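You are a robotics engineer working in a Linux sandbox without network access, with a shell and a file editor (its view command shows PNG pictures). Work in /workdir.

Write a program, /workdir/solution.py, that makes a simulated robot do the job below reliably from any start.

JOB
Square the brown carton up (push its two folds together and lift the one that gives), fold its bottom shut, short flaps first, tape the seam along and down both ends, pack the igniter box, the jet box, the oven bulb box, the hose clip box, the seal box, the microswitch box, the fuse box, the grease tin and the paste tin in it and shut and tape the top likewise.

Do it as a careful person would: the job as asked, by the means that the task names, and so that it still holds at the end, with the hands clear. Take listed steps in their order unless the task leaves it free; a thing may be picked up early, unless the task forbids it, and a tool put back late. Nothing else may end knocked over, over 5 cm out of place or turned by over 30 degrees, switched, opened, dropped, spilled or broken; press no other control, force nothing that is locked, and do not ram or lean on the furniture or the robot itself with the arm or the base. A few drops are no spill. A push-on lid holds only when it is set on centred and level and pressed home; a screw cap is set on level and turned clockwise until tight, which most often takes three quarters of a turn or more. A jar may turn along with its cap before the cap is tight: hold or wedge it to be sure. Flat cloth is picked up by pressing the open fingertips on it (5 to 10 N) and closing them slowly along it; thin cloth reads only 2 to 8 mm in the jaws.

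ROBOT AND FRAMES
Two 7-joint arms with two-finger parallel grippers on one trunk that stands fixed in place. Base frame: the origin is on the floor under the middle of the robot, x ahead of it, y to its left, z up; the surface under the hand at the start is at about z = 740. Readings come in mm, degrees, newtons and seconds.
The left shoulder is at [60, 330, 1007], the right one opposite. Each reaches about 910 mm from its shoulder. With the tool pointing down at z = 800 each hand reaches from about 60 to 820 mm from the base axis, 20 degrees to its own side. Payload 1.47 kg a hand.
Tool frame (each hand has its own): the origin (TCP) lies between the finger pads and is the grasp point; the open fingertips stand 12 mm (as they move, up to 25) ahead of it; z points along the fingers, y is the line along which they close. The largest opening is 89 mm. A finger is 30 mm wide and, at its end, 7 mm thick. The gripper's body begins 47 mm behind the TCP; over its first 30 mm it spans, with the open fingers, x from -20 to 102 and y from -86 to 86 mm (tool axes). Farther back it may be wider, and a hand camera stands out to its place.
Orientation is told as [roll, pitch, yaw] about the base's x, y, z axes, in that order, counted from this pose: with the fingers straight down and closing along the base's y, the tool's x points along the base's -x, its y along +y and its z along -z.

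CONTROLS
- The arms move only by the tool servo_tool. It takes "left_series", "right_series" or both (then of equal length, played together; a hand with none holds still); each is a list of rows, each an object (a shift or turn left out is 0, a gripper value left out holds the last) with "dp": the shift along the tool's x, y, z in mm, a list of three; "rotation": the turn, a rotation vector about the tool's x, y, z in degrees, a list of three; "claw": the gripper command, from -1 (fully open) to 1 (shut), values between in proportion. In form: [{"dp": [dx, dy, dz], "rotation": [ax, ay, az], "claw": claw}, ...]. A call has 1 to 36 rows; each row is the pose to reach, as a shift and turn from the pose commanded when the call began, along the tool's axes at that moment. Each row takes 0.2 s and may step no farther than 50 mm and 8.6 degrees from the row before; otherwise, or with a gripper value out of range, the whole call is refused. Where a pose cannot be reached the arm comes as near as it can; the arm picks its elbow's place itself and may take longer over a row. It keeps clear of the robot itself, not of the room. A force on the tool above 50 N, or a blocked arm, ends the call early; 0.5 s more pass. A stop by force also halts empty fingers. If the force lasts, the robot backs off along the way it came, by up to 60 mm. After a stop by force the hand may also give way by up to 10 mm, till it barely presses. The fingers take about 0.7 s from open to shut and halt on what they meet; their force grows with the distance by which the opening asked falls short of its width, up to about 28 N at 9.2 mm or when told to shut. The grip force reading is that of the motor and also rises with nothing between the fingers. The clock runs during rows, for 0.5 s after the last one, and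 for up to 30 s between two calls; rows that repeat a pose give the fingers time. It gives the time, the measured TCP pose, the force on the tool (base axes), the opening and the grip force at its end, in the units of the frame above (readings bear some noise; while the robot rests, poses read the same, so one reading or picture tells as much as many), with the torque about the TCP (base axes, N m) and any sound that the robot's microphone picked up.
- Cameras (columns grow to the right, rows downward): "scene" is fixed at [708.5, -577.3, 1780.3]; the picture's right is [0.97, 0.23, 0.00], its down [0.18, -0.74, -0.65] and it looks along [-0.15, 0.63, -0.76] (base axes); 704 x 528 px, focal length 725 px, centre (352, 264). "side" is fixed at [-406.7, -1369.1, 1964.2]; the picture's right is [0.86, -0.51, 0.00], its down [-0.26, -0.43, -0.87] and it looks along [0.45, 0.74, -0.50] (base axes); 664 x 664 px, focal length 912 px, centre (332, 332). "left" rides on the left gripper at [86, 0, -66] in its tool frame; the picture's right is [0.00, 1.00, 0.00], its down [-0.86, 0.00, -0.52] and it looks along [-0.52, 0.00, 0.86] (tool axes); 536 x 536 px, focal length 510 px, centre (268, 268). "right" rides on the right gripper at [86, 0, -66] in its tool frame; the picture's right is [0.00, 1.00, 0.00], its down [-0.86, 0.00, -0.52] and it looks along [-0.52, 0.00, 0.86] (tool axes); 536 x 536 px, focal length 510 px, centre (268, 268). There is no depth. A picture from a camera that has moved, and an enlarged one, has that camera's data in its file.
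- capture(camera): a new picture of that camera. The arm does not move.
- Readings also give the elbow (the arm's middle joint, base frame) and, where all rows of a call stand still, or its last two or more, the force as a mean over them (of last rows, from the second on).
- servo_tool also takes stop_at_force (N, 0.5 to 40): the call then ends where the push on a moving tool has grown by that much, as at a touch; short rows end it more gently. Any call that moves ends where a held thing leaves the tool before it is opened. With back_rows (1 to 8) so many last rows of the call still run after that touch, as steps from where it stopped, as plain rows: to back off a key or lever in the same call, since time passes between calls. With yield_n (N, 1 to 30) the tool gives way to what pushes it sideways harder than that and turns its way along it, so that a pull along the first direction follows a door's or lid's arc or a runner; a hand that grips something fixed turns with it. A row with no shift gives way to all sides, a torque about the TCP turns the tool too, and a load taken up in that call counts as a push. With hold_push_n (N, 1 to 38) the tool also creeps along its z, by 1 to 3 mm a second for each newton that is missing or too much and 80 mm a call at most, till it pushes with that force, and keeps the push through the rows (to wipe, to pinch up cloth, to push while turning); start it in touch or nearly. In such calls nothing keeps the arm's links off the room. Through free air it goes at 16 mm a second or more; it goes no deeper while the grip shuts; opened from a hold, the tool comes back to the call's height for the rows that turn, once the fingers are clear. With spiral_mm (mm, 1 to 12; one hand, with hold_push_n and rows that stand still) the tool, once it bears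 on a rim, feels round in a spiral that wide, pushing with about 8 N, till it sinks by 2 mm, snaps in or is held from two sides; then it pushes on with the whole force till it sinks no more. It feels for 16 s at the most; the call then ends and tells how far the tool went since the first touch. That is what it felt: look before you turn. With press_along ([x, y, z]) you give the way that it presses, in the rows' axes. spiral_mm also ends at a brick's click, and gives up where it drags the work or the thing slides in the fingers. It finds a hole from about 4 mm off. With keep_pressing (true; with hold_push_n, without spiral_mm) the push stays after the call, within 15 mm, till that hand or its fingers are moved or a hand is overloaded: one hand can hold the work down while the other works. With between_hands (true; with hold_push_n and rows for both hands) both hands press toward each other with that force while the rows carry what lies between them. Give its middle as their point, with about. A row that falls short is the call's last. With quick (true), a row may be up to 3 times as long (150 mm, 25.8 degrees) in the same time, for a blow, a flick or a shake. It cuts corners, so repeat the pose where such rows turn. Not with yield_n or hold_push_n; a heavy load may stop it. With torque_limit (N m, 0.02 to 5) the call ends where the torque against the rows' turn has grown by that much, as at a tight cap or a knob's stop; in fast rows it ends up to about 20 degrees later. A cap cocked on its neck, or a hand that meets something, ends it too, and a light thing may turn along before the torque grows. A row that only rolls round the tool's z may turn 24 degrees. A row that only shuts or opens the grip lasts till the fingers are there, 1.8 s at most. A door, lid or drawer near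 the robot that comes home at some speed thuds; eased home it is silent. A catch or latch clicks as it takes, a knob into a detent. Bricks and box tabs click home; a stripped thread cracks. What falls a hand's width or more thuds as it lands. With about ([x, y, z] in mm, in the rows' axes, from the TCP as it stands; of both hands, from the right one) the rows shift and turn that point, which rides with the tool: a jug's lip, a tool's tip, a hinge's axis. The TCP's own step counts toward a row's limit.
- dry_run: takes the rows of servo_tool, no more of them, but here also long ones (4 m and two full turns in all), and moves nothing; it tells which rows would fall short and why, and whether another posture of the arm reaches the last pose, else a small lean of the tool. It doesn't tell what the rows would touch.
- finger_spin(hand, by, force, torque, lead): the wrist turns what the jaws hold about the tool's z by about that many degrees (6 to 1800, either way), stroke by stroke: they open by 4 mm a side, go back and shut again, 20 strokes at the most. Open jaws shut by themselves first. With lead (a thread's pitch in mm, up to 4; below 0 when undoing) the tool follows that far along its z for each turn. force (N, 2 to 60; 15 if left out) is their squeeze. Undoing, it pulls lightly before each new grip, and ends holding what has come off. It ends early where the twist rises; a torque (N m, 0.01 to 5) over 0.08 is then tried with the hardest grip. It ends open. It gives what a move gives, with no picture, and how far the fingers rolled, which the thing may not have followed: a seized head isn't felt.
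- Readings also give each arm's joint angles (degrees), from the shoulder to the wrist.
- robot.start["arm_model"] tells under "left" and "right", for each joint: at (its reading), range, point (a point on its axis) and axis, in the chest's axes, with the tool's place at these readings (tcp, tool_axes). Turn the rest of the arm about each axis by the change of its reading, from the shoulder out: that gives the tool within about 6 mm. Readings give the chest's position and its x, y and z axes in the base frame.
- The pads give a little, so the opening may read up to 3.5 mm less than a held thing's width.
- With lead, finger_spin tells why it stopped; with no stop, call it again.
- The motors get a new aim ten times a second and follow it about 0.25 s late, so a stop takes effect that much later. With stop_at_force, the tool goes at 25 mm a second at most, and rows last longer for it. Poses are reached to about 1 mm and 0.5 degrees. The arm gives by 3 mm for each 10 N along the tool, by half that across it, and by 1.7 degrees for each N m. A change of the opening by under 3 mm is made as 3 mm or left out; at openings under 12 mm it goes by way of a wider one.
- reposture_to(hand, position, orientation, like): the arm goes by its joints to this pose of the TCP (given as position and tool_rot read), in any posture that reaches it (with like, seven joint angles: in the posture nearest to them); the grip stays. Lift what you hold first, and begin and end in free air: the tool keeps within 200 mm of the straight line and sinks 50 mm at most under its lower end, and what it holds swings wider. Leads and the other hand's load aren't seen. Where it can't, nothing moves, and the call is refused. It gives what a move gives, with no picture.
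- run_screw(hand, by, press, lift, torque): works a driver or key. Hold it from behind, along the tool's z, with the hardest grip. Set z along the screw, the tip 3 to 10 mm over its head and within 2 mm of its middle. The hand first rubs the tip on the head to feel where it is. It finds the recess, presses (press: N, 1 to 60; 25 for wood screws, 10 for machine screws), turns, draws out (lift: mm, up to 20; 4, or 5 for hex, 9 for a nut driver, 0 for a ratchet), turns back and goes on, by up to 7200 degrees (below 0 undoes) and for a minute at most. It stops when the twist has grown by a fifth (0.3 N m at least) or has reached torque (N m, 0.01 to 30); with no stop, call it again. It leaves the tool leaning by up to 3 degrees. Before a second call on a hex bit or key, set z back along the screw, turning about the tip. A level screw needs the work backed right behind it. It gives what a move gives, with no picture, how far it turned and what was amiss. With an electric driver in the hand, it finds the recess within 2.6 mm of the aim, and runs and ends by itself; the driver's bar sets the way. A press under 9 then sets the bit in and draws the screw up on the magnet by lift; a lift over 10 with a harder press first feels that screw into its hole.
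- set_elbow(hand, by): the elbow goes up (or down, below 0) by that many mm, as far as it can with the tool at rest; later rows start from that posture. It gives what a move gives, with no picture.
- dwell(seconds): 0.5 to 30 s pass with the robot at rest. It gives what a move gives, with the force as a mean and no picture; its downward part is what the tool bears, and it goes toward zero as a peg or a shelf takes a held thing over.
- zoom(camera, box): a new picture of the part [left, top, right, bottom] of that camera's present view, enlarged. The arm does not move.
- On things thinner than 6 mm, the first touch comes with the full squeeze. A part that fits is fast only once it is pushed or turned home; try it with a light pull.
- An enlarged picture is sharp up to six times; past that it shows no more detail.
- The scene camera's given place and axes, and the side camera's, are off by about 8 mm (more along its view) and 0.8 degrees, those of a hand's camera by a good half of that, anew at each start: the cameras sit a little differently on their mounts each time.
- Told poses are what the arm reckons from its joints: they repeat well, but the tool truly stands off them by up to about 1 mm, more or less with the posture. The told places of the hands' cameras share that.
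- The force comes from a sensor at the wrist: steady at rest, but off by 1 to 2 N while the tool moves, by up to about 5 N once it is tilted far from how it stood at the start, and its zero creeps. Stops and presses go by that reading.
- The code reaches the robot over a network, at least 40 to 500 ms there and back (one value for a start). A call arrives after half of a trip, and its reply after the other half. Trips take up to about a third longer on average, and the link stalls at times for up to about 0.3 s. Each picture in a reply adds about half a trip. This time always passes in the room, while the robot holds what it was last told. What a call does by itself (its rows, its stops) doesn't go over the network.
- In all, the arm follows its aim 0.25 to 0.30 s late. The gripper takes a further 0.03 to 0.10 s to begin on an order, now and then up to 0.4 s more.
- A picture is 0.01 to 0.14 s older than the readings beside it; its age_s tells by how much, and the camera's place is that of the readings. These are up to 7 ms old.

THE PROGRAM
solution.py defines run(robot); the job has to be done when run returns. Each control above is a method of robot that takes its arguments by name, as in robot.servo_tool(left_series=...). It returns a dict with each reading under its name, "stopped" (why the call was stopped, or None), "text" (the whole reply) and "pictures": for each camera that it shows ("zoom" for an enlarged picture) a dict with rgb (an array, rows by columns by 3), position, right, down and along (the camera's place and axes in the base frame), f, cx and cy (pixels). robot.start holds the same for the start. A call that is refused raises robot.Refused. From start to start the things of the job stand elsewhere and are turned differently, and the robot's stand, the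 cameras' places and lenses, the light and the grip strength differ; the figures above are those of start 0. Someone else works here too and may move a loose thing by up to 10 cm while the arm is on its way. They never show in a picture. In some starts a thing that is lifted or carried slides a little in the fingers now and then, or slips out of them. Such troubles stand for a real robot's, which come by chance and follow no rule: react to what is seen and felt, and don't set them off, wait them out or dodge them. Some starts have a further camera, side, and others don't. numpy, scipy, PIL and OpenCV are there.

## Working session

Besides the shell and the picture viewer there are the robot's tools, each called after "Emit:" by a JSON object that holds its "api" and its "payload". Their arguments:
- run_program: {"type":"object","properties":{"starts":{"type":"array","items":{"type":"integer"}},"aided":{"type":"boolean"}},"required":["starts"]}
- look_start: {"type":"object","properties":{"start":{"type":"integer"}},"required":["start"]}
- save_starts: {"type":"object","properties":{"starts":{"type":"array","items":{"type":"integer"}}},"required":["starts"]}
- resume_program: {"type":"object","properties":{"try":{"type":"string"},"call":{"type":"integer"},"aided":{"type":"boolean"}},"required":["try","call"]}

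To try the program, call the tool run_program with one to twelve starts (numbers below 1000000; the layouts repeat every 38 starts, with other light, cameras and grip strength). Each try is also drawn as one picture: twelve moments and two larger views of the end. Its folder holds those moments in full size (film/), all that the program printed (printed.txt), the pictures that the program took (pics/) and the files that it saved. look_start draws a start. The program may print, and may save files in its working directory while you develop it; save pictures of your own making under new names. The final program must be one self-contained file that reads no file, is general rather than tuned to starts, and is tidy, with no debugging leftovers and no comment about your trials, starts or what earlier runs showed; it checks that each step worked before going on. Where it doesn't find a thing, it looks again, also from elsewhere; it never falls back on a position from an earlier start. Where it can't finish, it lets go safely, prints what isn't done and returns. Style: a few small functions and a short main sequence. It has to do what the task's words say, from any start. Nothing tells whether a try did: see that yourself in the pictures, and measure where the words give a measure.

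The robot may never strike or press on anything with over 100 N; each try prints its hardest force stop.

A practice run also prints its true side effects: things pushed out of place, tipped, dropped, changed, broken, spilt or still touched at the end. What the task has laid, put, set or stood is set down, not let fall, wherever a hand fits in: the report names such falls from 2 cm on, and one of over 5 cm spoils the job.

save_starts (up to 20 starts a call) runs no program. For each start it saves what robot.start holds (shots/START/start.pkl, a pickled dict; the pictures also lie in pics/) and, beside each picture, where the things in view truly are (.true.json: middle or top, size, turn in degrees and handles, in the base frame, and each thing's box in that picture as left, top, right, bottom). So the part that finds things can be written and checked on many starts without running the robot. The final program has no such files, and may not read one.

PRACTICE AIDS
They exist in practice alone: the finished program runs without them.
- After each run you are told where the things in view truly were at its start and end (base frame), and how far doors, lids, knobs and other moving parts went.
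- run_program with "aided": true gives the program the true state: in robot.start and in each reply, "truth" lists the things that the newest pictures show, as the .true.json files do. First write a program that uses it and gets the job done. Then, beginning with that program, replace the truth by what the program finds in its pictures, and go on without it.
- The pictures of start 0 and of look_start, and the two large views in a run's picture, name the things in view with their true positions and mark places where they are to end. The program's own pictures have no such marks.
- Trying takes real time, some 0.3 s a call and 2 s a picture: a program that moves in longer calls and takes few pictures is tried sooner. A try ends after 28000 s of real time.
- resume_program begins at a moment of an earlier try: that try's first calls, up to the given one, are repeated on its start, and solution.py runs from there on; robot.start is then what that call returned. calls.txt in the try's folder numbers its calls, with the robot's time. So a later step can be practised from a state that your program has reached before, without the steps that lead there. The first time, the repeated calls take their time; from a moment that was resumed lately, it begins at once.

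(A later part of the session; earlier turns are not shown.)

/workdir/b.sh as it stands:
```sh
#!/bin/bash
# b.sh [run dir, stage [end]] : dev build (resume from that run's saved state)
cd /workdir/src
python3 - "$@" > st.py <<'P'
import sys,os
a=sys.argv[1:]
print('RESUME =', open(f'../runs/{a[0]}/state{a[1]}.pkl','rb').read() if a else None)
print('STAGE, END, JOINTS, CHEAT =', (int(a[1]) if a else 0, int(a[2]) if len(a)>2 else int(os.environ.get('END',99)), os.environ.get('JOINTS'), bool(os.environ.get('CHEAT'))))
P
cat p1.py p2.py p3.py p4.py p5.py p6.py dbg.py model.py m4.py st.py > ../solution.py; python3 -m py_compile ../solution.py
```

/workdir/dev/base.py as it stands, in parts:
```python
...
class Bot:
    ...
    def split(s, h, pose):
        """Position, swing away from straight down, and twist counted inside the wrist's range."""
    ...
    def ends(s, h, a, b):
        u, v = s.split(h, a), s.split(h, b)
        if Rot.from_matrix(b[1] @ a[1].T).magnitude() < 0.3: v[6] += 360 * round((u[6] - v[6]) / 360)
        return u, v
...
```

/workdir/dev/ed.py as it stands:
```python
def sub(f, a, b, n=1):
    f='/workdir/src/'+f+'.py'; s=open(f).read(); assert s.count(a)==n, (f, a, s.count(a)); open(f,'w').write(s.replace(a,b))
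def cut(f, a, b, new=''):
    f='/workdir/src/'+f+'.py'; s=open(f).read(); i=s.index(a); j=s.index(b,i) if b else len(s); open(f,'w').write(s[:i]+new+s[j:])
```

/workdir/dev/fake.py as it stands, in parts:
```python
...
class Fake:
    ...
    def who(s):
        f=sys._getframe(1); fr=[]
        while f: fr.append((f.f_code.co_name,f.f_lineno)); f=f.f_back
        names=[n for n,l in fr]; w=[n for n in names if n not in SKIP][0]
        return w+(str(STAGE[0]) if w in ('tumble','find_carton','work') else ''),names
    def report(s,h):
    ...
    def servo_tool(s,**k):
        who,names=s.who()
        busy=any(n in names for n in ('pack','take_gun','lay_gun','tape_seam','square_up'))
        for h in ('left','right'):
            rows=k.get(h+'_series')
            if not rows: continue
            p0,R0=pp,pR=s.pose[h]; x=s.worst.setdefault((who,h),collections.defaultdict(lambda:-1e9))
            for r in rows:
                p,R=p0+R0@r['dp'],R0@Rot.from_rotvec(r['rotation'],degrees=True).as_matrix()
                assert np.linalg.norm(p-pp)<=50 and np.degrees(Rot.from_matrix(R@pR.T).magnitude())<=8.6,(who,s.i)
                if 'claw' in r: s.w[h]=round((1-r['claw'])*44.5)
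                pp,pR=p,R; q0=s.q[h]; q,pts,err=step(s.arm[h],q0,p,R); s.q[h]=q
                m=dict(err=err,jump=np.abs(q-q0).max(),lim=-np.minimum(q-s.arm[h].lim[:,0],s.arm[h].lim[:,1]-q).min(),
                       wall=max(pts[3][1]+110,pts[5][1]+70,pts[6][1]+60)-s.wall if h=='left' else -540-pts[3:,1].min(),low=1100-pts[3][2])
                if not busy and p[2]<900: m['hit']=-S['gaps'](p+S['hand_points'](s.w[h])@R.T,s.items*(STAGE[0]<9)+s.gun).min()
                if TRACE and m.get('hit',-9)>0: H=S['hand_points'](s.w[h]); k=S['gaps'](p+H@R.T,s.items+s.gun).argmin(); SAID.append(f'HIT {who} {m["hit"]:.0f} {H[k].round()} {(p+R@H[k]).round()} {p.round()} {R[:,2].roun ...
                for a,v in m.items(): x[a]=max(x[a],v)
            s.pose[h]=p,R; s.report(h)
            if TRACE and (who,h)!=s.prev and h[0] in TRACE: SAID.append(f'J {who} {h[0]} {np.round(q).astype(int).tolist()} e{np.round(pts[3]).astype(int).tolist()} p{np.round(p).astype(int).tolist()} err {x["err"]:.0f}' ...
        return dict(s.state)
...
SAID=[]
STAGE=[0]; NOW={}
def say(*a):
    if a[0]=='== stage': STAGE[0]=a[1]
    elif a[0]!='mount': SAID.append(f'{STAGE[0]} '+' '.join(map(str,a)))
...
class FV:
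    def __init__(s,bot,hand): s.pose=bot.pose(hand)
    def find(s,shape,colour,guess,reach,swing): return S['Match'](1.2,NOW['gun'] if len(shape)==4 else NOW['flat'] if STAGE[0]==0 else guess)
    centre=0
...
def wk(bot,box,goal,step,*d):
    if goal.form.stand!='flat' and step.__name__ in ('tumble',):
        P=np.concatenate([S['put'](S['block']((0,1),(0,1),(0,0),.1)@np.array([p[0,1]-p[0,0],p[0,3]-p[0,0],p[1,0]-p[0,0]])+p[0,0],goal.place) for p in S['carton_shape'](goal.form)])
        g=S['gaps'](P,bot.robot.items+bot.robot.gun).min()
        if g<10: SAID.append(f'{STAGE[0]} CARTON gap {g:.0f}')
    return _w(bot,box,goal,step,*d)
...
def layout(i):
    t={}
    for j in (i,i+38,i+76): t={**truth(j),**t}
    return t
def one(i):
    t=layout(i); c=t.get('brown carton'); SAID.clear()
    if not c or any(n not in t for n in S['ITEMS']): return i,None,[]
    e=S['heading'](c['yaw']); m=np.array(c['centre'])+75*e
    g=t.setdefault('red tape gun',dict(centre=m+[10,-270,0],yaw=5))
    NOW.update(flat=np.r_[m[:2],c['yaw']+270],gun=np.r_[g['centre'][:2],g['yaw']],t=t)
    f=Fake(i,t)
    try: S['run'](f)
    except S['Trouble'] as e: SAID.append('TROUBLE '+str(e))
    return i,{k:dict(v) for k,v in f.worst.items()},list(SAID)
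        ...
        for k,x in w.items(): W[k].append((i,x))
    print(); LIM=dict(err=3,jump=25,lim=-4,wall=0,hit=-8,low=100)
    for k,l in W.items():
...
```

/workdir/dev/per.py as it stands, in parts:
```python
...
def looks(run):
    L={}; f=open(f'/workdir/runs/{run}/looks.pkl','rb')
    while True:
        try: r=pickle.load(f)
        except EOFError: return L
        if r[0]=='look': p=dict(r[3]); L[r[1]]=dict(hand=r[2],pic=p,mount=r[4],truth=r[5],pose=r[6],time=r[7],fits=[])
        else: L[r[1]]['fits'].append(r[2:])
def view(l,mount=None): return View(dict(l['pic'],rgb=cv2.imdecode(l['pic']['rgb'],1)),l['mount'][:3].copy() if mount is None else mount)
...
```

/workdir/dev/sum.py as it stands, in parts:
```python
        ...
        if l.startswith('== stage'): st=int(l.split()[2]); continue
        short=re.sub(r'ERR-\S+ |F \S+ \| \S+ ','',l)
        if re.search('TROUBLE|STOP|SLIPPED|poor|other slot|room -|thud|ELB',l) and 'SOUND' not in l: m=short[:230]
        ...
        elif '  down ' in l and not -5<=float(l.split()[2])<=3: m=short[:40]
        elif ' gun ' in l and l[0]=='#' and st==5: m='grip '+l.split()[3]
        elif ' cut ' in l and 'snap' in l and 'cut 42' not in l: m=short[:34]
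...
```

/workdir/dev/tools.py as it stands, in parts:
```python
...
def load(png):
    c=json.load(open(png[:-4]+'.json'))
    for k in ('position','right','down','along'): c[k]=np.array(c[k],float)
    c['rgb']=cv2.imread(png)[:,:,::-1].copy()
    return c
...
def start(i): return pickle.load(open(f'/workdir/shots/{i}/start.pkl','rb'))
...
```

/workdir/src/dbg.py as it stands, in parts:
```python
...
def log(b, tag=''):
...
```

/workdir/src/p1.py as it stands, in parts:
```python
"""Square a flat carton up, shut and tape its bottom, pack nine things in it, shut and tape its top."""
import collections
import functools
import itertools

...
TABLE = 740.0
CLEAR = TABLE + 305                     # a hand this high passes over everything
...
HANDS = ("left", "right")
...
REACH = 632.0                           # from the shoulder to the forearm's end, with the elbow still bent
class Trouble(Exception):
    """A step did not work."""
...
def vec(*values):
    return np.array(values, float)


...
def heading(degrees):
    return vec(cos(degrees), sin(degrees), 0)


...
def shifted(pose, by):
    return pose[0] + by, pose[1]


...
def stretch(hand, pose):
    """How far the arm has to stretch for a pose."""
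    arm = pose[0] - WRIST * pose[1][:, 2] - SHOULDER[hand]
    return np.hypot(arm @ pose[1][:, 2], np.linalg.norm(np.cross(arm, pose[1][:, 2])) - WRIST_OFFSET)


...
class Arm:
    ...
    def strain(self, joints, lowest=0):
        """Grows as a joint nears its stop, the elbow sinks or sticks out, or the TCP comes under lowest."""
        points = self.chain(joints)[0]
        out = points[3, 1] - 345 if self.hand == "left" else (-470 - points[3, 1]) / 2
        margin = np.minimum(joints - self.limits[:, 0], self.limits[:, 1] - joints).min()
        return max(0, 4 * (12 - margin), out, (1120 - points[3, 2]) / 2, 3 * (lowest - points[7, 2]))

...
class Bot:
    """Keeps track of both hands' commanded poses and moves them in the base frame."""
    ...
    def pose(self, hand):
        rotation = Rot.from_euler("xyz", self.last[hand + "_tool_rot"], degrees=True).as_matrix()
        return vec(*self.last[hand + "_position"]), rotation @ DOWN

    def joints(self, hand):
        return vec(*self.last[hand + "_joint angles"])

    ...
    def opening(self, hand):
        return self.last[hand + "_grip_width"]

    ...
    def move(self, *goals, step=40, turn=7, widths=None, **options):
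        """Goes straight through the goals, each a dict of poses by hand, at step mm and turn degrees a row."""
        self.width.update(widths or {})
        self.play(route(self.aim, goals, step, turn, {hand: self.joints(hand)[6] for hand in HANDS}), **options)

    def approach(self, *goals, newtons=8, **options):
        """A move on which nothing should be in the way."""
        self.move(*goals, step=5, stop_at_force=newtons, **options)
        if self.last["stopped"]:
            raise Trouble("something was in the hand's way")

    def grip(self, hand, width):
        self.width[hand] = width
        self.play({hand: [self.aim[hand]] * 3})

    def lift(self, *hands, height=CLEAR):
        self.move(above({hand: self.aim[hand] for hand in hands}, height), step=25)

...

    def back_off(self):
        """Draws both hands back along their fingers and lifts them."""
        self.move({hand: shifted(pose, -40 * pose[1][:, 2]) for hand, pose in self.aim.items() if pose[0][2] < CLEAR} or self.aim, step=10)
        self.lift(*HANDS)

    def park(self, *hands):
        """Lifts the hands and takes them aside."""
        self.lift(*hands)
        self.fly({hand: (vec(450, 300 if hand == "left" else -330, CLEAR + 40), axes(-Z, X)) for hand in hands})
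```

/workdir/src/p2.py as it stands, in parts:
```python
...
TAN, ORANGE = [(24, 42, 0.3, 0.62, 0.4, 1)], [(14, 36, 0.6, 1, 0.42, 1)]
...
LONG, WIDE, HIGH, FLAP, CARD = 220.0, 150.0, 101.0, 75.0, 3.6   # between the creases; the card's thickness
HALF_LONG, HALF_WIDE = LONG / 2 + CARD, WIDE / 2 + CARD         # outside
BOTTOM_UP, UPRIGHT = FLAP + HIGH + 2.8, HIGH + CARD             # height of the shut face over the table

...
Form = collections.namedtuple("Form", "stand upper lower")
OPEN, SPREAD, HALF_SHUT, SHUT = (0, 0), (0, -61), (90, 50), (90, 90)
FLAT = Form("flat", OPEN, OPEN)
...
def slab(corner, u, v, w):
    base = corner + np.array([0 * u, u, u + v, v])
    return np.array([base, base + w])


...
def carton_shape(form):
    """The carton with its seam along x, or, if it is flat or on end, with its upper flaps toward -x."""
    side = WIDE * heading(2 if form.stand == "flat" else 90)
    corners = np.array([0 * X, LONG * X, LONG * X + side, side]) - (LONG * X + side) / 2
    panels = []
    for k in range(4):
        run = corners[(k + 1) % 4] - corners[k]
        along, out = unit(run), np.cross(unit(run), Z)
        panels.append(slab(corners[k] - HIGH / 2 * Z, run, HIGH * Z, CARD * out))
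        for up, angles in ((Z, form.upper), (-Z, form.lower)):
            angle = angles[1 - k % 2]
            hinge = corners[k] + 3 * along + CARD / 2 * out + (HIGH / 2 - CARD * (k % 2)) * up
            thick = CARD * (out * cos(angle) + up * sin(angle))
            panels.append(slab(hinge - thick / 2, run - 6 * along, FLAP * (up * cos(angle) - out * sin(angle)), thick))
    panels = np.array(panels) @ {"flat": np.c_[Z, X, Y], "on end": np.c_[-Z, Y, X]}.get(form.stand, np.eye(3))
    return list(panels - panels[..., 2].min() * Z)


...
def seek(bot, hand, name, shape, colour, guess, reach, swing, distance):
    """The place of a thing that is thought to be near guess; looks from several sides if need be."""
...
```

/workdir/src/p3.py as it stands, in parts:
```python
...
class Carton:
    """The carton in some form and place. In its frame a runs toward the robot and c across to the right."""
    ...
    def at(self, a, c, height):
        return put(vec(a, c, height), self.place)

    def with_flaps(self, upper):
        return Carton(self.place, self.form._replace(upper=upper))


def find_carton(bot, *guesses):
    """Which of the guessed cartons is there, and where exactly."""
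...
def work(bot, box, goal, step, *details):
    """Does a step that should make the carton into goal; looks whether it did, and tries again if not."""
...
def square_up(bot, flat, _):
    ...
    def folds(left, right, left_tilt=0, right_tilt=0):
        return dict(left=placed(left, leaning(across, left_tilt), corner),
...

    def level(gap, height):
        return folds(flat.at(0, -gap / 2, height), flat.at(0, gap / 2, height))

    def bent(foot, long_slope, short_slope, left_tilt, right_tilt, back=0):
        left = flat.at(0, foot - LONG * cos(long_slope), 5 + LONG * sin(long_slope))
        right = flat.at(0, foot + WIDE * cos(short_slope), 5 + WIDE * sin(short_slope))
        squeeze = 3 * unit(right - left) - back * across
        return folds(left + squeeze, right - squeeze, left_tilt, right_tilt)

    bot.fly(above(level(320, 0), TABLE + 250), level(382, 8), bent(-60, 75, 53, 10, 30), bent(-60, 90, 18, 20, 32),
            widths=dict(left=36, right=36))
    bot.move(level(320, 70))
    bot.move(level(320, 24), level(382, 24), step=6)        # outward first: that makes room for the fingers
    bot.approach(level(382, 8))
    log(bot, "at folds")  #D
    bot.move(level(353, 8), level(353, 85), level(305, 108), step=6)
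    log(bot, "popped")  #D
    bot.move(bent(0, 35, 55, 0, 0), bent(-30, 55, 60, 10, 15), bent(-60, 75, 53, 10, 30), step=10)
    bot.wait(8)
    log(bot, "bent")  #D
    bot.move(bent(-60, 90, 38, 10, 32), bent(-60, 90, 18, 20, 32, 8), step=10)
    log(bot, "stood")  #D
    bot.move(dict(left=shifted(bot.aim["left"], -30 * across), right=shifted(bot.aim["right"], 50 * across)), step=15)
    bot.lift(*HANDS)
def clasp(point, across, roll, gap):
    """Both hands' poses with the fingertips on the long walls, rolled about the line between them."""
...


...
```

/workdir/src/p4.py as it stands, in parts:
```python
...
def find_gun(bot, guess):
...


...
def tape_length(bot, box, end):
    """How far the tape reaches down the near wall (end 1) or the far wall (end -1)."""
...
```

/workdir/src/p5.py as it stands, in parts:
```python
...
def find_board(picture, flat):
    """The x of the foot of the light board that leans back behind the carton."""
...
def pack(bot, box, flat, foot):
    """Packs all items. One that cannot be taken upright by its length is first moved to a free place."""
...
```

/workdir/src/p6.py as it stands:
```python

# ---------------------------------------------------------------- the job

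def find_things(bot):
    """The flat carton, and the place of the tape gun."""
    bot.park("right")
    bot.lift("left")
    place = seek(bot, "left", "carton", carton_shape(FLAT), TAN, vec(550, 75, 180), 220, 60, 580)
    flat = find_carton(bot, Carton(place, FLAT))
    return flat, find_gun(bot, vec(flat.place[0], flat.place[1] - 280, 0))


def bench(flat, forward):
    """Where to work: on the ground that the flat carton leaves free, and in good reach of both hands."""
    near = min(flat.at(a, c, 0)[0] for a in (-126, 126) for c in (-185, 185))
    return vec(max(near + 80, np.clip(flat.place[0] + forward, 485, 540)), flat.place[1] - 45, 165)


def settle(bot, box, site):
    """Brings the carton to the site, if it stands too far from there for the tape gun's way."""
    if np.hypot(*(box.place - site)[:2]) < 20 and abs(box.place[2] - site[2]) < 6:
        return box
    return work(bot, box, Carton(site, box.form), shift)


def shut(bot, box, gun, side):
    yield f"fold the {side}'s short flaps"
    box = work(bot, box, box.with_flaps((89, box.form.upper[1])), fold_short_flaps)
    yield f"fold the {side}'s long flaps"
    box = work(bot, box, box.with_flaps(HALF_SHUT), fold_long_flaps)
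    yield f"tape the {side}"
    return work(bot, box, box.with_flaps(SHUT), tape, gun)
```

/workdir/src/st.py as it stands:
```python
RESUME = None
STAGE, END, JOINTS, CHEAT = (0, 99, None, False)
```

View /workdir/v/a.png

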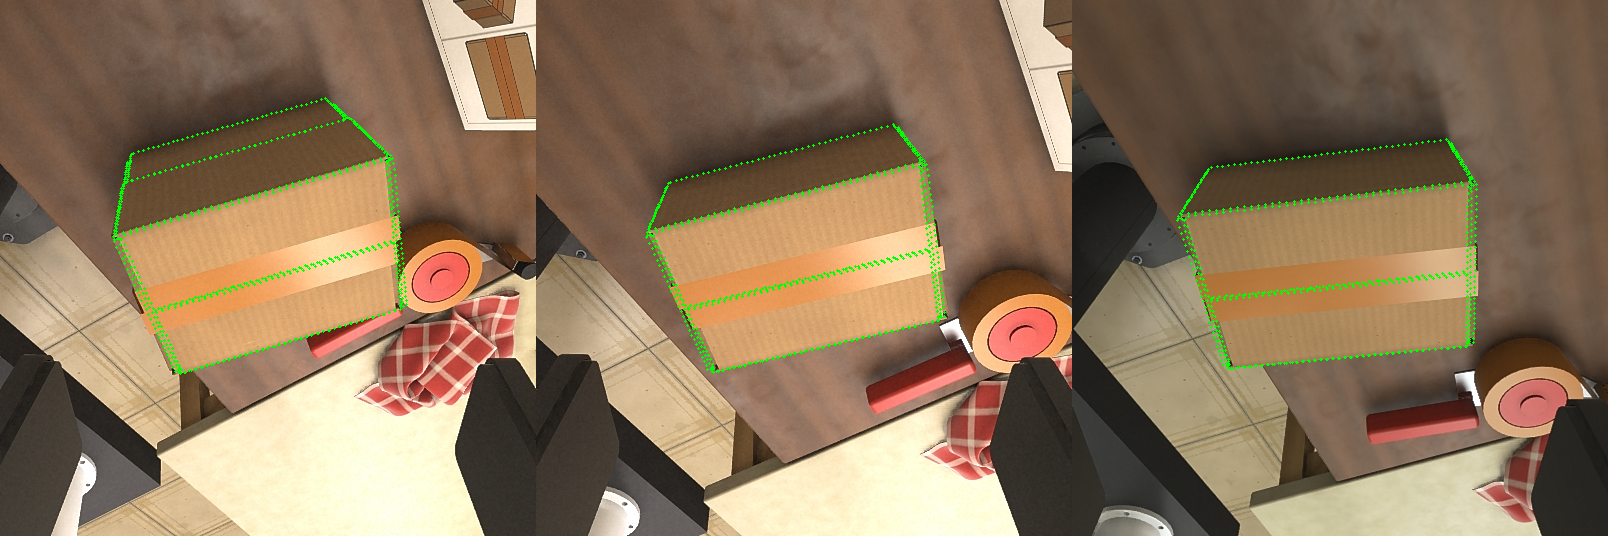

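```bash
cd /workdir/dev && python3 - <<'E'
from ed import *
sub('p2','''    panels = np.array(panels) @''','''    if form.upper == SHUT:
        panels.append(slab(vec(-HALF_LONG, -TAPE / 2, (HIGH + CARD) / 2), 2 * HALF_LONG * X, TAPE * Y, Z))
    panels = np.array(panels) @''')
sub('p2','''BOTTOM_UP, UPRIGHT =''','''TAPE = 48.0
BOTTOM_UP, UPRIGHT =''')
E
cat > t7.py <<'E'
from per import *
for run,ks in (('043_start11',(7,14,15,72,78)),('043_start20',(7,14,15,40,47)),('045_start19',(7,16,17,49,59)),('045_start12',(7,16,17,46,55))):
    L=looks(run); s=''
    for k in ks:
        l=L[k]; v=view(l); f=[f for f in l['fits'] if f[0]=='carton'][0]; F=Form(*f[1])
        m=[v.find(carton_shape(F._replace(upper=u)),TAN,f[3]+[5,5,1],120,24) for u in (SHUT,HALF_SHUT)]
        e=m[F.upper!=SHUT].place-f[4]
        s+=f' {k}{F.upper}: {m[0].score:.2f}/{m[1].score:.2f} {e.round(1)}'
    print(run,s)
E
python3 t7.py
```

```text
043_start11  7(90, 50): 0.79/0.95 [-0.4 -2.2  1. ] 14(90, 90): 0.97/0.82 [-0.2 -1.7  1. ] 15(90, 90): 0.83/0.71 [-1.8 -3.1  0.1] 72(90, 50): 0.70/0.76 [-2.2 -0.7 -0.6] 78(90, 90): 0.97/0.81 [-0.5 -1.2 -0.8]
043_start20  7(90, 50): 0.76/0.89 [0.8 3.3 0.7] 14(90, 90): 0.92/0.74 [0.8 3.9 1.2] 15(90, 90): 0.75/0.64 [-1.   3.   0.4] 40(90, 50): 0.74/0.83 [-0.2  3.5 -0.4] 47(90, 90): 0.98/0.77 [-0.5  4.8 -0.5]
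045_start19  7(90, 50): 0.78/0.95 [ 1.5 -3.9  1. ] 16(90, 90): 0.94/0.80 [ 1.5 -2.8  1.2] 17(90, 90): 0.79/0.68 [-1.5 -2.8  0.6] 49(90, 50): 0.81/0.92 [-3.1 -1.7 -2. ] 59(90, 90): 0.94/0.74 [-0.7 -2.2 -2. ]
045_start12  7(90, 50): 0.78/0.98 [ 0.8 -1.2  0.5] 16(90, 90): 0.97/0.79 [ 1.  -0.6  0.7] 17(90, 90): 0.78/0.64 [-1.7 -2.  -0.9] 46(90, 50): 0.72/0.90 [-0.2  0.1 -0.5] 55(90, 90): 0.93/0.71 [-1.   0.  -0.4]
```

```bash
cd /workdir/dev && python3 - <<'E'
from ed import *
sub('p1','import collections\n','import collections\nimport contextlib\n')
sub('p1','''Grows as a joint nears its stop, the elbow sinks or sticks out, or the TCP comes under lowest.''','''Grows as a joint nears its stop, the elbow folds up, sinks or sticks out, or the TCP comes under lowest.''')
sub('p1','''max(0, 4 * (12 - margin), out, ''','''max(0, 4 * (12 - margin), 4 * (joints[3] - 156), out, ''')
cut('p1','    def back_off(self):','    def park(','''    def back_off(self):
        """Draws both hands back along their fingers and lifts them, as far as they will go."""
        low = {hand: shifted(pose, -40 * pose[1][:, 2]) for hand, pose in self.aim.items() if pose[0][2] < CLEAR}
        with contextlib.suppress(Trouble):
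            self.move(low or self.aim, step=10)
        for hand in HANDS:
            with contextlib.suppress(Trouble):
                self.lift(hand)

''')
sub('p3','''    def level(gap, height):
        return folds(flat.at(0, -gap / 2, height), flat.at(0, gap / 2, height))
''','''    def level(gap, height, tilt=0):
        return folds(flat.at(0, -gap / 2, height), flat.at(0, gap / 2, height), tilt, tilt)
''')
sub('p3','''    bot.move(level(320, 24), level(382, 24), step=6)        # outward first: that makes room for the fingers
    bot.approach(level(382, 8))
''','''    bot.move(level(320, 24, -8), level(386, 24, -8), level(382, 24, -8), step=6)    # this makes room for the fingers
    bot.approach(level(382, 9, -8))
''')
sub('p3','''bot.move(level(353, 8), level(353, 85)''','''bot.move(level(368, 8, -6), level(353, 8), level(353, 85)''')
cut('p4','''    bot.park("right")
    lengths = [''',None,'')
open('/workdir/src/p6.py','w').write('''
# ---------------------------------------------------------------- the job

Room = collections.namedtuple("Room", "flat gun board")     # the carton as it lay, the gun's place, the board's foot


def find_things(bot):
    bot.park("right")
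    bot.lift("left")
    place = seek(bot, "left", "carton", carton_shape(FLAT), TAN, vec(550, 75, 180), 220, 60, 580)
    flat = find_carton(bot, Carton(place, FLAT))
    gun = find_gun(bot, vec(flat.place[0], flat.place[1] - 280, 0))
    return Room(flat, gun, find_board(bot.robot.start["pictures"]["scene"], flat))


def bench(flat, forward):
    """Where to work: on the ground that the flat carton leaves free, and in good reach of both hands."""
    near = min(flat.at(a, c, 0)[0] for a in (-126, 126) for c in (-185, 185))
    return vec(max(near + 80, np.clip(flat.place[0] + forward, 485, 540)), flat.place[1] - 45, 165)


def stand_up(bot, box, room):
    box = work(bot, box, Carton(box.place, Form("on end", OPEN, OPEN)), square_up)
    return work(bot, box, Carton(bench(room.flat, -20), Form("up", OPEN, OPEN)), tumble, 0, 20, 35)


def fold_shut(bot, box, _):
    box = work(bot, box, box.with_flaps((89, box.form.upper[1])), fold_short_flaps)
    return work(bot, box, box.with_flaps(HALF_SHUT), fold_long_flaps)


def seal(bot, box, room):
    """Tapes the seam, where the tape gun has room for it, till the tape reaches well down both ends."""
    site = bench(room.flat, 70 if box.form.lower == OPEN else 90)
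    for _ in range(3):
        if np.hypot(*(box.place - site)[:2]) > 20 or abs(box.place[2] - site[2]) > 6:
            box = work(bot, box, Carton(site, box.form), shift)
        box = work(bot, box, box.with_flaps(SHUT), tape, room.gun)
        lengths = [tape_length(bot, box, end) for end in (1, -1)]
        say("LENGTHS", lengths)  #D
        if min(lengths) > 35:
            return box
    raise Trouble("the tape does not reach down both ends")


def turn_upright(bot, box, room):
    box = work(bot, box, Carton(bench(room.flat, 30) - 34 * box.a, Form("on end", SHUT, OPEN)), tumble, 0, 2, 45)
    return work(bot, box, Carton(bench(room.flat, -20), Form("up", OPEN, SHUT)), tumble, 26, 20, 57)


def fill(bot, box, room):
    box = work(bot, box, box.with_flaps(SPREAD), spread_long_flaps)
    pack(bot, box, room.flat, room.board)
    return find_carton(bot, box)


def run(robot):
    bot = Bot(robot)
    steps = [("square the carton up", stand_up), ("fold its bottom shut", fold_shut), ("tape its bottom", seal),
             ("turn it upright", turn_upright), ("pack it", fill), ("fold its top shut", fold_shut), ("tape its top", seal)]
    try:
        if RESUME: room, box = resume(bot, steps)  #D
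        else:  #D
          room = find_things(bot)  #F        room = find_things(bot)
          box = room.flat  #F        box = room.flat
        while steps:
            if not stage(bot, room, box, 7 - len(steps)): break  #D
            box = steps[0][1](bot, box, room)
            steps.pop(0)
    except (Trouble, robot.Refused) as trouble:
        print(f"Stopped, because {trouble}. Not done: " + ", ".join(name for name, _ in steps))
        log(bot, f"TROUBLE FINAL {trouble}")  #D
        bot.let_go()
    with contextlib.suppress(Trouble):
        bot.park(*HANDS)
''')
sub('p1','''    def back_off(self):''','''    def let_go(self):
        """Sets down what a hand carries, right where it is, and backs off."""
        hand, self.carrying = self.carrying, None
        if hand:
            with contextlib.suppress(Trouble):
                self.move({hand: shifted(self.aim[hand], (TABLE - self.aim[hand][0][2]) * Z)}, step=5, stop_at_force=4)
                self.grip(hand, self.opening(hand) + 8)
        self.back_off()

    def back_off(self):''')
open('/workdir/src/m4.py','w').write('''
def resume(bot, steps):
    import pickle
    S = pickle.loads(RESUME); bot.mounts = S['mounts']; del steps[:STAGE]
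    return Room(Carton(S['flat'], FLAT), S['gun'], S['foot']), Carton(S['box'][0], Form(*S['box'][1]))
def stage(bot, room, box, k):
    import pickle
    say('== stage', k, 'at', bot.last['time_s'])
    pickle.dump(dict(mounts=bot.mounts, box=(box.place, tuple(box.form)), flat=room.flat.place, gun=room.gun, foot=room.board), open(f'state{k}.pkl', 'wb'))
    return k <= END
''')
s=open('fake.py').read()
s=s.replace("m=dict(err=err,","m=dict(q4=q[3],err=err,").replace("LIM=dict(err=3,","LIM=dict(q4=162,err=3,").replace("s.items*(STAGE[0]<9)","s.items*(STAGE[0]<5 and 'fill' not in names or 'spread_long_flaps' in names)")
s=s.replace("NOW['flat'] if STAGE[0]==0 else guess","NOW['flat'] if STAGE[0]<0 else guess").replace("t=layout(i); c=t.get('brown carton'); SAID.clear()","t=layout(i); c=t.get('brown carton'); SAID.clear(); STAGE[0]=-1")
s=s.replace("if w in ('tumble','find_carton','work') else ''","if w in ('tumble','find_carton','work','shift','tape_seam') else ''").replace("in ('tumble',):","in ('tumble','shift'):")
s=s.replace("P,bot.robot.items+bot.robot.gun)","P,bot.robot.items*(STAGE[0]<5)+bot.robot.gun)")
open('fake.py','w').write(s)
s=open('sum.py').read().replace("and st==5","and st==2"); open('sum.py','w').write(s)
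E
cd /workdir && ./b.sh && cd dev && time OMP_NUM_THREADS=1 python3 fake.py; grep -E "CARTON|TROUBLE|Stopped" ../v/fake.txt | tr '\n' ';'
```

```text
skip 2 skip 4 skip 28 skip 34 
find_things l  wall[5] 27@8,9@16,5@31
find_things/fly l  wall[5] 27@8,9@16,5@31
find_carton0/fly l  wall[1] 46@13
tumble0/fly l  wall[1] 5@8
tumble0 l  q4[2] 167@10,162@32 jump[2] 115@13,36@22 lim[5] -1@12,-2@33,-3@30 wall[4] 105@13,8@29,5@24
tumble0 r  jump[4] 37@27,37@25,37@36
take_gun r  q4[3] 168@11,163@32,163@19 jump[7] 40@6,33@17,33@15
tape_seam2 r  q4[5] 164@19,164@30,164@33 lim[1] -4@10
lay_gun/fly r  wall[5] 18@19,16@13,12@33 low[1] 124@27
lay_gun r  q4[7] 168@11,166@17,165@15 err[2] 14@31,12@20 jump[5] 33@31,31@20,30@11
return_gun r  q4[5] 167@11,164@17,163@15 jump[15] 54@30,46@6,41@5 lim[1] -0@30
tumble3/fly l  wall[5] 6@18,3@24,2@30
tumble3 l  wall[5] 6@18,3@24,2@30
tumble3 r  q4[9] 166@19,166@33,166@13 jump[17] 71@33,70@13,70@19 lim[3] -0@19,-1@13,-1@33 wall[3] 12@19,8@33,4@13 hit[3] -3@23,-6@21,-6@27
pack/fly l  wall[1] 1@6
pack l  wall[2] 2@6,1@8
carry l  wall[2] 7@8,5@6
tape_seam6 r  jump[1] 27@9 lim[12] -0@7,-0@26,-0@8 wall[4] 15@19,12@13,12@33
real	1m14.506s
user	2m23.724s
sys	0m2.862s
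```

```bash
cd /workdir/dev && python3 - <<'E'
import pickle,glob,numpy as np
ok=[];bad=[]
for d in sorted(glob.glob('../runs/0[34]*/rec.pkl')):
    f=open(d,'rb')
    while 1:
        try: r=pickle.load(f)
        except EOFError: break
        q=r[4]
        if q[3]>160: (bad if r[6] and 'body' in r[6] else ok).append((round(q[3]),r[0][0],round(q[5]),d[8:19]))
print(sorted(ok)[-14:]); print(bad)
from ed import *
sub('p1','4 * (joints[3] - 156)','10 * (joints[3] - 164)')
E
cd /workdir && ./b.sh && cd dev && OMP_NUM_THREADS=1 python3 fake.py; grep -E "CARTON|TROUBLE|Stopped" ../v/fake.txt | tr '\n' ';'
```

```text
[(168, 'r', 4, '045_start19'), (169, 'r', 0, '042_start11'), (169, 'r', 3, '042_start11'), (170, 'l', 28, '045_start10'), (170, 'l', 28, '045_start10'), (170, 'r', -23, '045_start19'), (170, 'r', -3, '042_start11'), (171, 'r', -4, '043_start11'), (171, 'r', 1, '043_start11'), (172, 'r', -5, '043_start11'), (172, 'r', -4, '042_start11'), (173, 'r', -4, '043_start11'), (173, 'r', 13, '043_start11'), (176, 'r', 10, '043_start11')]
[]
skip 2 skip 4 skip 28 skip 34 
find_things l  wall[5] 27@8,9@16,5@31
find_things/fly l  wall[5] 27@8,9@16,5@31
find_carton0/fly l  wall[1] 46@13
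tumble0/fly l  wall[1] 5@8
tumble0 l  q4[3] 167@10,162@19,162@32 jump[2] 115@13,36@22 lim[5] -1@12,-2@33,-3@30 wall[4] 105@13,8@29,5@24
tumble0 r  jump[4] 37@27,37@25,37@36
take_gun r  q4[8] 168@11,165@32,164@9 jump[7] 33@17,33@15,33@7
tape_seam2 r  q4[7] 165@30,165@24,164@19 lim[1] -4@10
lay_gun/fly r  wall[5] 27@19,17@33,16@13 low[1] 124@27
lay_gun r  q4[11] 168@11,166@17,165@15 err[2] 14@31,12@20 jump[6] 35@33,33@31,31@20
return_gun r  q4[9] 167@11,165@32,164@17 jump[17] 54@30,46@6,40@7 lim[1] -0@30
tumble3/fly l  wall[5] 6@18,3@24,2@30
tumble3 l  wall[5] 6@18,3@24,2@30
tumble3 r  q4[10] 166@19,166@33,166@13 jump[11] 110@33,70@13,70@19 lim[3] -0@19,-1@33,-1@13 wall[3] 12@19,10@33,4@13 hit[3] -3@23,-6@21,-6@27
pack/fly l  wall[1] 1@6
pack l  wall[2] 2@6,1@8
carry l  wall[2] 7@8,5@6
tape_seam6 r  jump[1] 27@9 lim[12] -0@7,-0@26,-0@8 wall[4] 20@19,17@33,12@13
```

```bash
cd /workdir; sed -i 's/10 \* (joints\[3\] - 164)/0 * (joints[3] - 164)/' solution.py; cd dev;  OMP_NUM_THREADS=1 python3 fake.py 13 22 27 33 30 17 10 11 | grep -E "jump|q4"
```

```text
tumble0 l  q4[1] 168@10 jump[2] 115@13,36@22 lim[2] -2@33,-3@30 wall[1] 105@13
tumble0 r  q4[1] 170@11 jump[2] 37@27,31@17
take_gun r  q4[5] 173@11,168@13,167@27
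tape_seam2 r  q4[4] 167@13,165@30,164@33 lim[1] -4@10
lay_gun r  q4[5] 172@11,168@13,168@27 jump[4] 35@33,33@13,30@30
return_gun r  q4[5] 173@11,168@13,167@17 jump[6] 54@30,34@11,31@33 lim[1] -0@30
tumble3 r  q4[4] 168@13,167@33,167@30 jump[1] 30@33 hit[1] -6@27
```

```bash
cd /workdir && grep -h -o -E "^#[0-9]+ STOP.*(body|itself).{0,200}" runs/04[2-5]*/log.txt | sed -E 's/F \S+ \| \S+//; s/ +/ /g' | cut -c1-420 | awk 'NR<=2||NR%3==0' | head -8; cd dev; OMP_NUM_THREADS=1 python3 fake.py 13 l >/dev/null; grep -B3 -A6 "tumble0" ../v/fake.txt | cut -c1-150 | head -24; python3 -c "
from tools import *
print(start(0)['arm_model']['left']['range'])"
```

```text
#280 STOP ERR-l[2, -2, 12]/1 ERR-r[-2, 1, -42]/1 (507, 38, 866, 166, 90) right hand out of reach, approached as far as the arm can: row 10 (row 10: the arm would meet the robot's body; short by 5.0 mm and 0.0 degrees) heard: rip, rip
#1227 STOP ERR-r[-67, 22, -13]/9 (479, 24, 792, -18, 90) right hand out of reach, approached as far as the arm can: row 13 (row 13: the arm would meet the robot's body; short by 6.0 mm and 1.0 degrees) heard: rip, rip
#147 STOP ERR-l[0, 0, -153]/0 ERR-r[0, 0, -158]/0 (468, 260, 854, 124, 90) left hand out of reach, approached as far as the arm can: row 32 (row 32: the arm would meet the robot's body; short by 5.0 mm and 0.0 degrees)
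13 J FLY l [9, 6, 14, 87, -1, 62, 101] e[136, 305, 1294] p[615, 96, 1171]
13 J FLY l [-2, -10, 28, 123, -2, 20, 115] e[54, 305, 1304] p[581, 72, 1123]
13 J FLY l [-14, -26, 42, 159, -4, -22, 129] e[-23, 274, 1287] p[492, 102, 1045]
13 J tumble0 l [-14, -26, 42, 159, -4, -22, 129] e[-23, 274, 1287] p[492, 102, 1045] err 0
13 J tumble0 l [-89, -36, 122, 159, 4, -57, 141] e[100, 133, 1226] p[492, 102, 877] err 1
13 J tumble0 l [-86, -38, 123, 154, 8, -52, 142] e[90, 124, 1220] p[502, 68, 877] err 1
13 J tumble0 l [168, -69, -113, 60, -19, 94, 124] e[345, 343, 1092] p[563, 19, 888] err 1
13 J tumble0 l [167, -70, -113, 61, -20, 92, 123] e[346, 345, 1087] p[563, 19, 873] err 1
13 J tumble0 l [165, -70, -113, 61, -20, 94, 121] e[345, 355, 1088] p[570, 43, 873] err 1
13 J tumble0 l [167, -59, -108, 49, -14, 106, 129] e[324, 339, 1144] p[568, 44, 1045] err 1
13 0 strain left 33 [ 59.  31. -65.  49.  34. 108.  73.]
13 J FLY l [113, -14, -86, 49, 10, 107, 101] e[135, 373, 1292] p[460, 187, 1398]
13 J FLY l [59, 31, -65, 49, 34, 108, 73] e[187, 210, 1248] p[558, 85, 1211]
13 J find_carton0 l [59, 31, -65, 49, 34, 108, 73] e[187, 210, 1248] p[558, 85, 1211] err 0
13 J FLY l [54, 15, -33, 76, 17, 92, -37] e[154, 250, 1278] p[517, 50, 1112]
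13 J FLY l [48, 0, 0, 104, 0, 76, -147] e[95, 290, 1300] p[379, -29, 1044]
[[-175.0, 175.0], [-116.0, 118.0], [-175.0, 175.0], [-3.0, 181.0], [-175.0, 175.0], [-95.0, 178.0], [-175.0, 175.0]]
```

```bash
cd /workdir/dev && python3 - <<'E'
from ed import *
sub('p1','10 * (joints[3] - 164)','10 * (joints[3] - 168)')
sub('p6','tumble, 0, 20, 35)','tumble, 0, 20, 21)')
sub('p6','''    box = work(bot, box, Carton(bench(room.flat, 30) - 34 * box.a, Form("on end", SHUT, OPEN)), tumble, 0, 2, 45)
''','''    x, y, _ = bench(room.flat, 30) - 34 * box.a
    midway = vec(x, y, np.clip(180 - y / 5, 165, 195))      # turned so that neither wrist comes near its shoulder
    box = work(bot, box, Carton(midway, Form("on end", SHUT, OPEN)), tumble, 0, 2, 21)
''')
s=open('fake.py').read().replace("q4=162","q4=166"); open('fake.py','w').write(s)
E
cd /workdir && ./b.sh && cd dev && OMP_NUM_THREADS=1 python3 fake.py; grep -E "CARTON|TROUBLE|Stopped" ../v/fake.txt | tr '\n' ';'
```

```text
skip 2 skip 4 skip 28 skip 34 
find_things l  wall[5] 27@8,9@16,5@31
find_things/fly l  wall[5] 27@8,9@16,5@31
find_carton0/fly l  wall[1] 46@13
tumble0/fly l  wall[1] 5@8
tumble0 l  q4[1] 168@10 jump[2] 115@13,36@22 lim[5] -1@12,-2@33,-3@30 wall[4] 105@13,8@29,5@24
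tumble0 r  jump[4] 37@27,37@25,37@36
take_gun r  q4[5] 169@18,168@13,167@27 jump[5] 33@7,28@11,26@32
tape_seam2 r  q4[2] 169@19,167@13 lim[1] -4@10
lay_gun/fly r  wall[5] 27@19,17@33,12@13 low[1] 124@27
lay_gun r  q4[6] 169@18,168@13,168@27 err[2] 14@31,12@20 jump[7] 35@33,33@31,33@13
return_gun r  q4[5] 168@18,168@13,167@17 jump[17] 54@30,46@6,40@7 lim[1] -0@30
tumble3/fly l  wall[3] 28@29,17@8,2@30
tumble3/fly r  wall[2] 7@31,6@20
tumble3 l  jump[4] 32@24,31@13,29@3 lim[3] -0@30,-1@29,-3@6 wall[7] 47@33,31@20,31@31
tumble3 r  q4[4] 167@13,167@19,167@33 jump[2] 36@32,33@12 wall[2] 30@31,30@20 hit[3] -3@23,-6@21,-6@27
find_carton3/fly l  wall[1] 33@30
find_carton3 l  lim[1] -3@29
pack/fly l  wall[1] 1@6
pack l  wall[2] 2@6,1@8
carry l  wall[2] 7@8,5@6
tape_seam6 r  jump[1] 27@9 lim[12] -0@7,-0@26,-0@8 wall[4] 20@19,17@33,12@13
```

```bash
cd /workdir/dev && cat > t8.py <<'E'
import fake, numpy as np
from fake import S
globals().update({k:S[k] for k in 'Carton Form OPEN SHUT FLAT bench clasp stretch REACH vec TABLE heading'.split()})
for i in range(38):
    t=fake.layout(i); c=t.get('brown carton')
    if not c: continue
    m=np.array(c['centre'])+75*heading(c['yaw']); flat=Carton(vec(*m[:2],c['yaw']+270),FLAT)
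    start=Carton(flat.place,Form('on end',OPEN,OPEN)); end=Carton(bench(flat,-20),Form('up',OPEN,OPEN))
    first,last=start.at(0,0,start.middle+20),end.at(-20,0,end.middle); top=vec(*last[:2],TABLE+210)
    rl=[next(r for r in range(0,90) if stretch(h,clasp(top,end.c,r-90,30)[h])<REACH) for h in ('left','right')]
    st=[round(stretch(h,p)) for h,p in clasp(first,start.c,max(rl),30).items()]
    print(i,flat.place.round().astype(int),rl,st,end=' | ')
E
python3 t8.py
```

```text
0 [539 119 186] [54, 0] [229, 338] | 1 [524  20 180] [52, 0] [252, 267] | 3 [518  23 179] [50, 0] [250, 261] | 5 [565  59 167] [61, 0] [321, 296] | 6 [577  23 176] [62, 0] [306, 307] | 7 [584  83 181] [61, 0] [288, 348] | 8 [626  75 181] [71, 0] [327, 385] | 9 [495 113 176] [43, 0] [241, 286] | 10 [517 179 214] [47, 0] [145, 448] | 11 [454  15 175] [46, 0] [209, 196] | 12 [638  67 203] [61, 0] [300, 454] | 13 [536 -21 197] [58, 0] [247, 315] | 14 [524 170 180] [50, 0] [246, 345] | 15 [524  70 180] [50, 0] [243, 290] | 16 [584  91 204] [60, 0] [242, 414] | 17 [524  69 171] [50, 0] [277, 273] | 18 [519  44 180] [49, 0] [244, 274] | 19 [503 -32 197] [49, 0] [225, 295] | 20 [624  20 180] [73, 2] [342, 357] | 21 [523 121 183] [49, 0] [230, 322] | 22 [529 120 211] [51, 0] [171, 414] | 23 [547 127 176] [56, 0] [271, 330] | 24 [524  -2 190] [53, 0] [240, 287] | 25 [524 120 180] [49, 0] [242, 316] | 26 [574  70 180] [61, 0] [283, 332] | 27 [476 153 185] [43, 0] [188, 312] | 29 [622  11 199] [63, 0] [310, 408] | 30 [604  -5 189] [64, 0] [318, 350] | 31 [624  20 180] [73, 2] [342, 357] | 32 [487  50 204] [44, 0] [166, 335] | 33 [570 -28 186] [65, 0] [303, 303] | 35 [531 119 168] [52, 0] [296, 302] | 36 [524 120 180] [49, 0] [242, 316] | 37 [602  58 200] [61, 0] [275, 405] | 
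```

```bash
cd /workdir/dev && python3 - <<'E'
from ed import *
sub('p6','def bench(flat, forward):','def bench(flat, forward, yaw=165):')
sub('p6','flat.place[1] - 45, 165)','flat.place[1] - 45, yaw)')
sub('p6','''Carton(bench(room.flat, -20), Form("up", OPEN, OPEN)), tumble, 0, 20, 21)''','''Carton(bench(room.flat, -20, 180), Form("up", OPEN, OPEN)), tumble, 0, 20, 27)''')
sub('p6','''def fold_shut(bot, box, _):
''','''def bring(bot, box, room):
    """Brings the carton to where both hands reach its flaps and the tape gun has room."""
    site = bench(room.flat, 70 if box.form.lower == OPEN else 90)
    if np.hypot(*(box.place - site)[:2]) < 20 and abs(box.place[2] - site[2]) < 6:
        return box
    return work(bot, box, Carton(site, box.form), shift)


def fold_shut(bot, box, room):
    if box.form.lower == OPEN:
        box = bring(bot, box, room)
''')
cut('p6','''    """Tapes the seam, where''','''        lengths =''','''    """Tapes the seam till the tape reaches well down both ends."""
    for _ in range(3):
        box = bring(bot, box, room)
        box = work(bot, box, box.with_flaps(SHUT), tape, room.gun)
''')
sub('p6','np.clip(180 - y / 5, 165, 195)','np.clip(180 - y / 7, 165, 195)')
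sub('p6','tumble, 0, 2, 21)','tumble, 0, 2, 35)')
E
cd /workdir && ./b.sh && cd dev && OMP_NUM_THREADS=1 python3 fake.py | grep -E "tumble|shift|fold|carton|square"; grep -E "CARTON|TROUBLE|Stopped" ../v/fake.txt | tr '\n' ';'
```

```text
tumble0/fly l  wall[1] 2@19
tumble0 l  q4[1] 166@10 jump[5] 63@16,39@19,28@37 lim[1] -0@16 wall[1] 2@19
tumble0 r  jump[1] 33@5
fold_short_flaps l  lim[1] -3@10
tumble3/fly l  wall[1] 11@30
tumble3 l  jump[4] 34@13,27@24,27@3 lim[3] -2@30,-2@29,-2@13 wall[4] 66@33,37@20,37@31
tumble3 r  q4[3] 168@33,167@19,167@13 jump[8] 74@16,70@7,36@26 wall[2] 15@31,15@20 hit[3] -3@23,-6@21,-6@27
find_carton3 l  lim[1] -2@30
```

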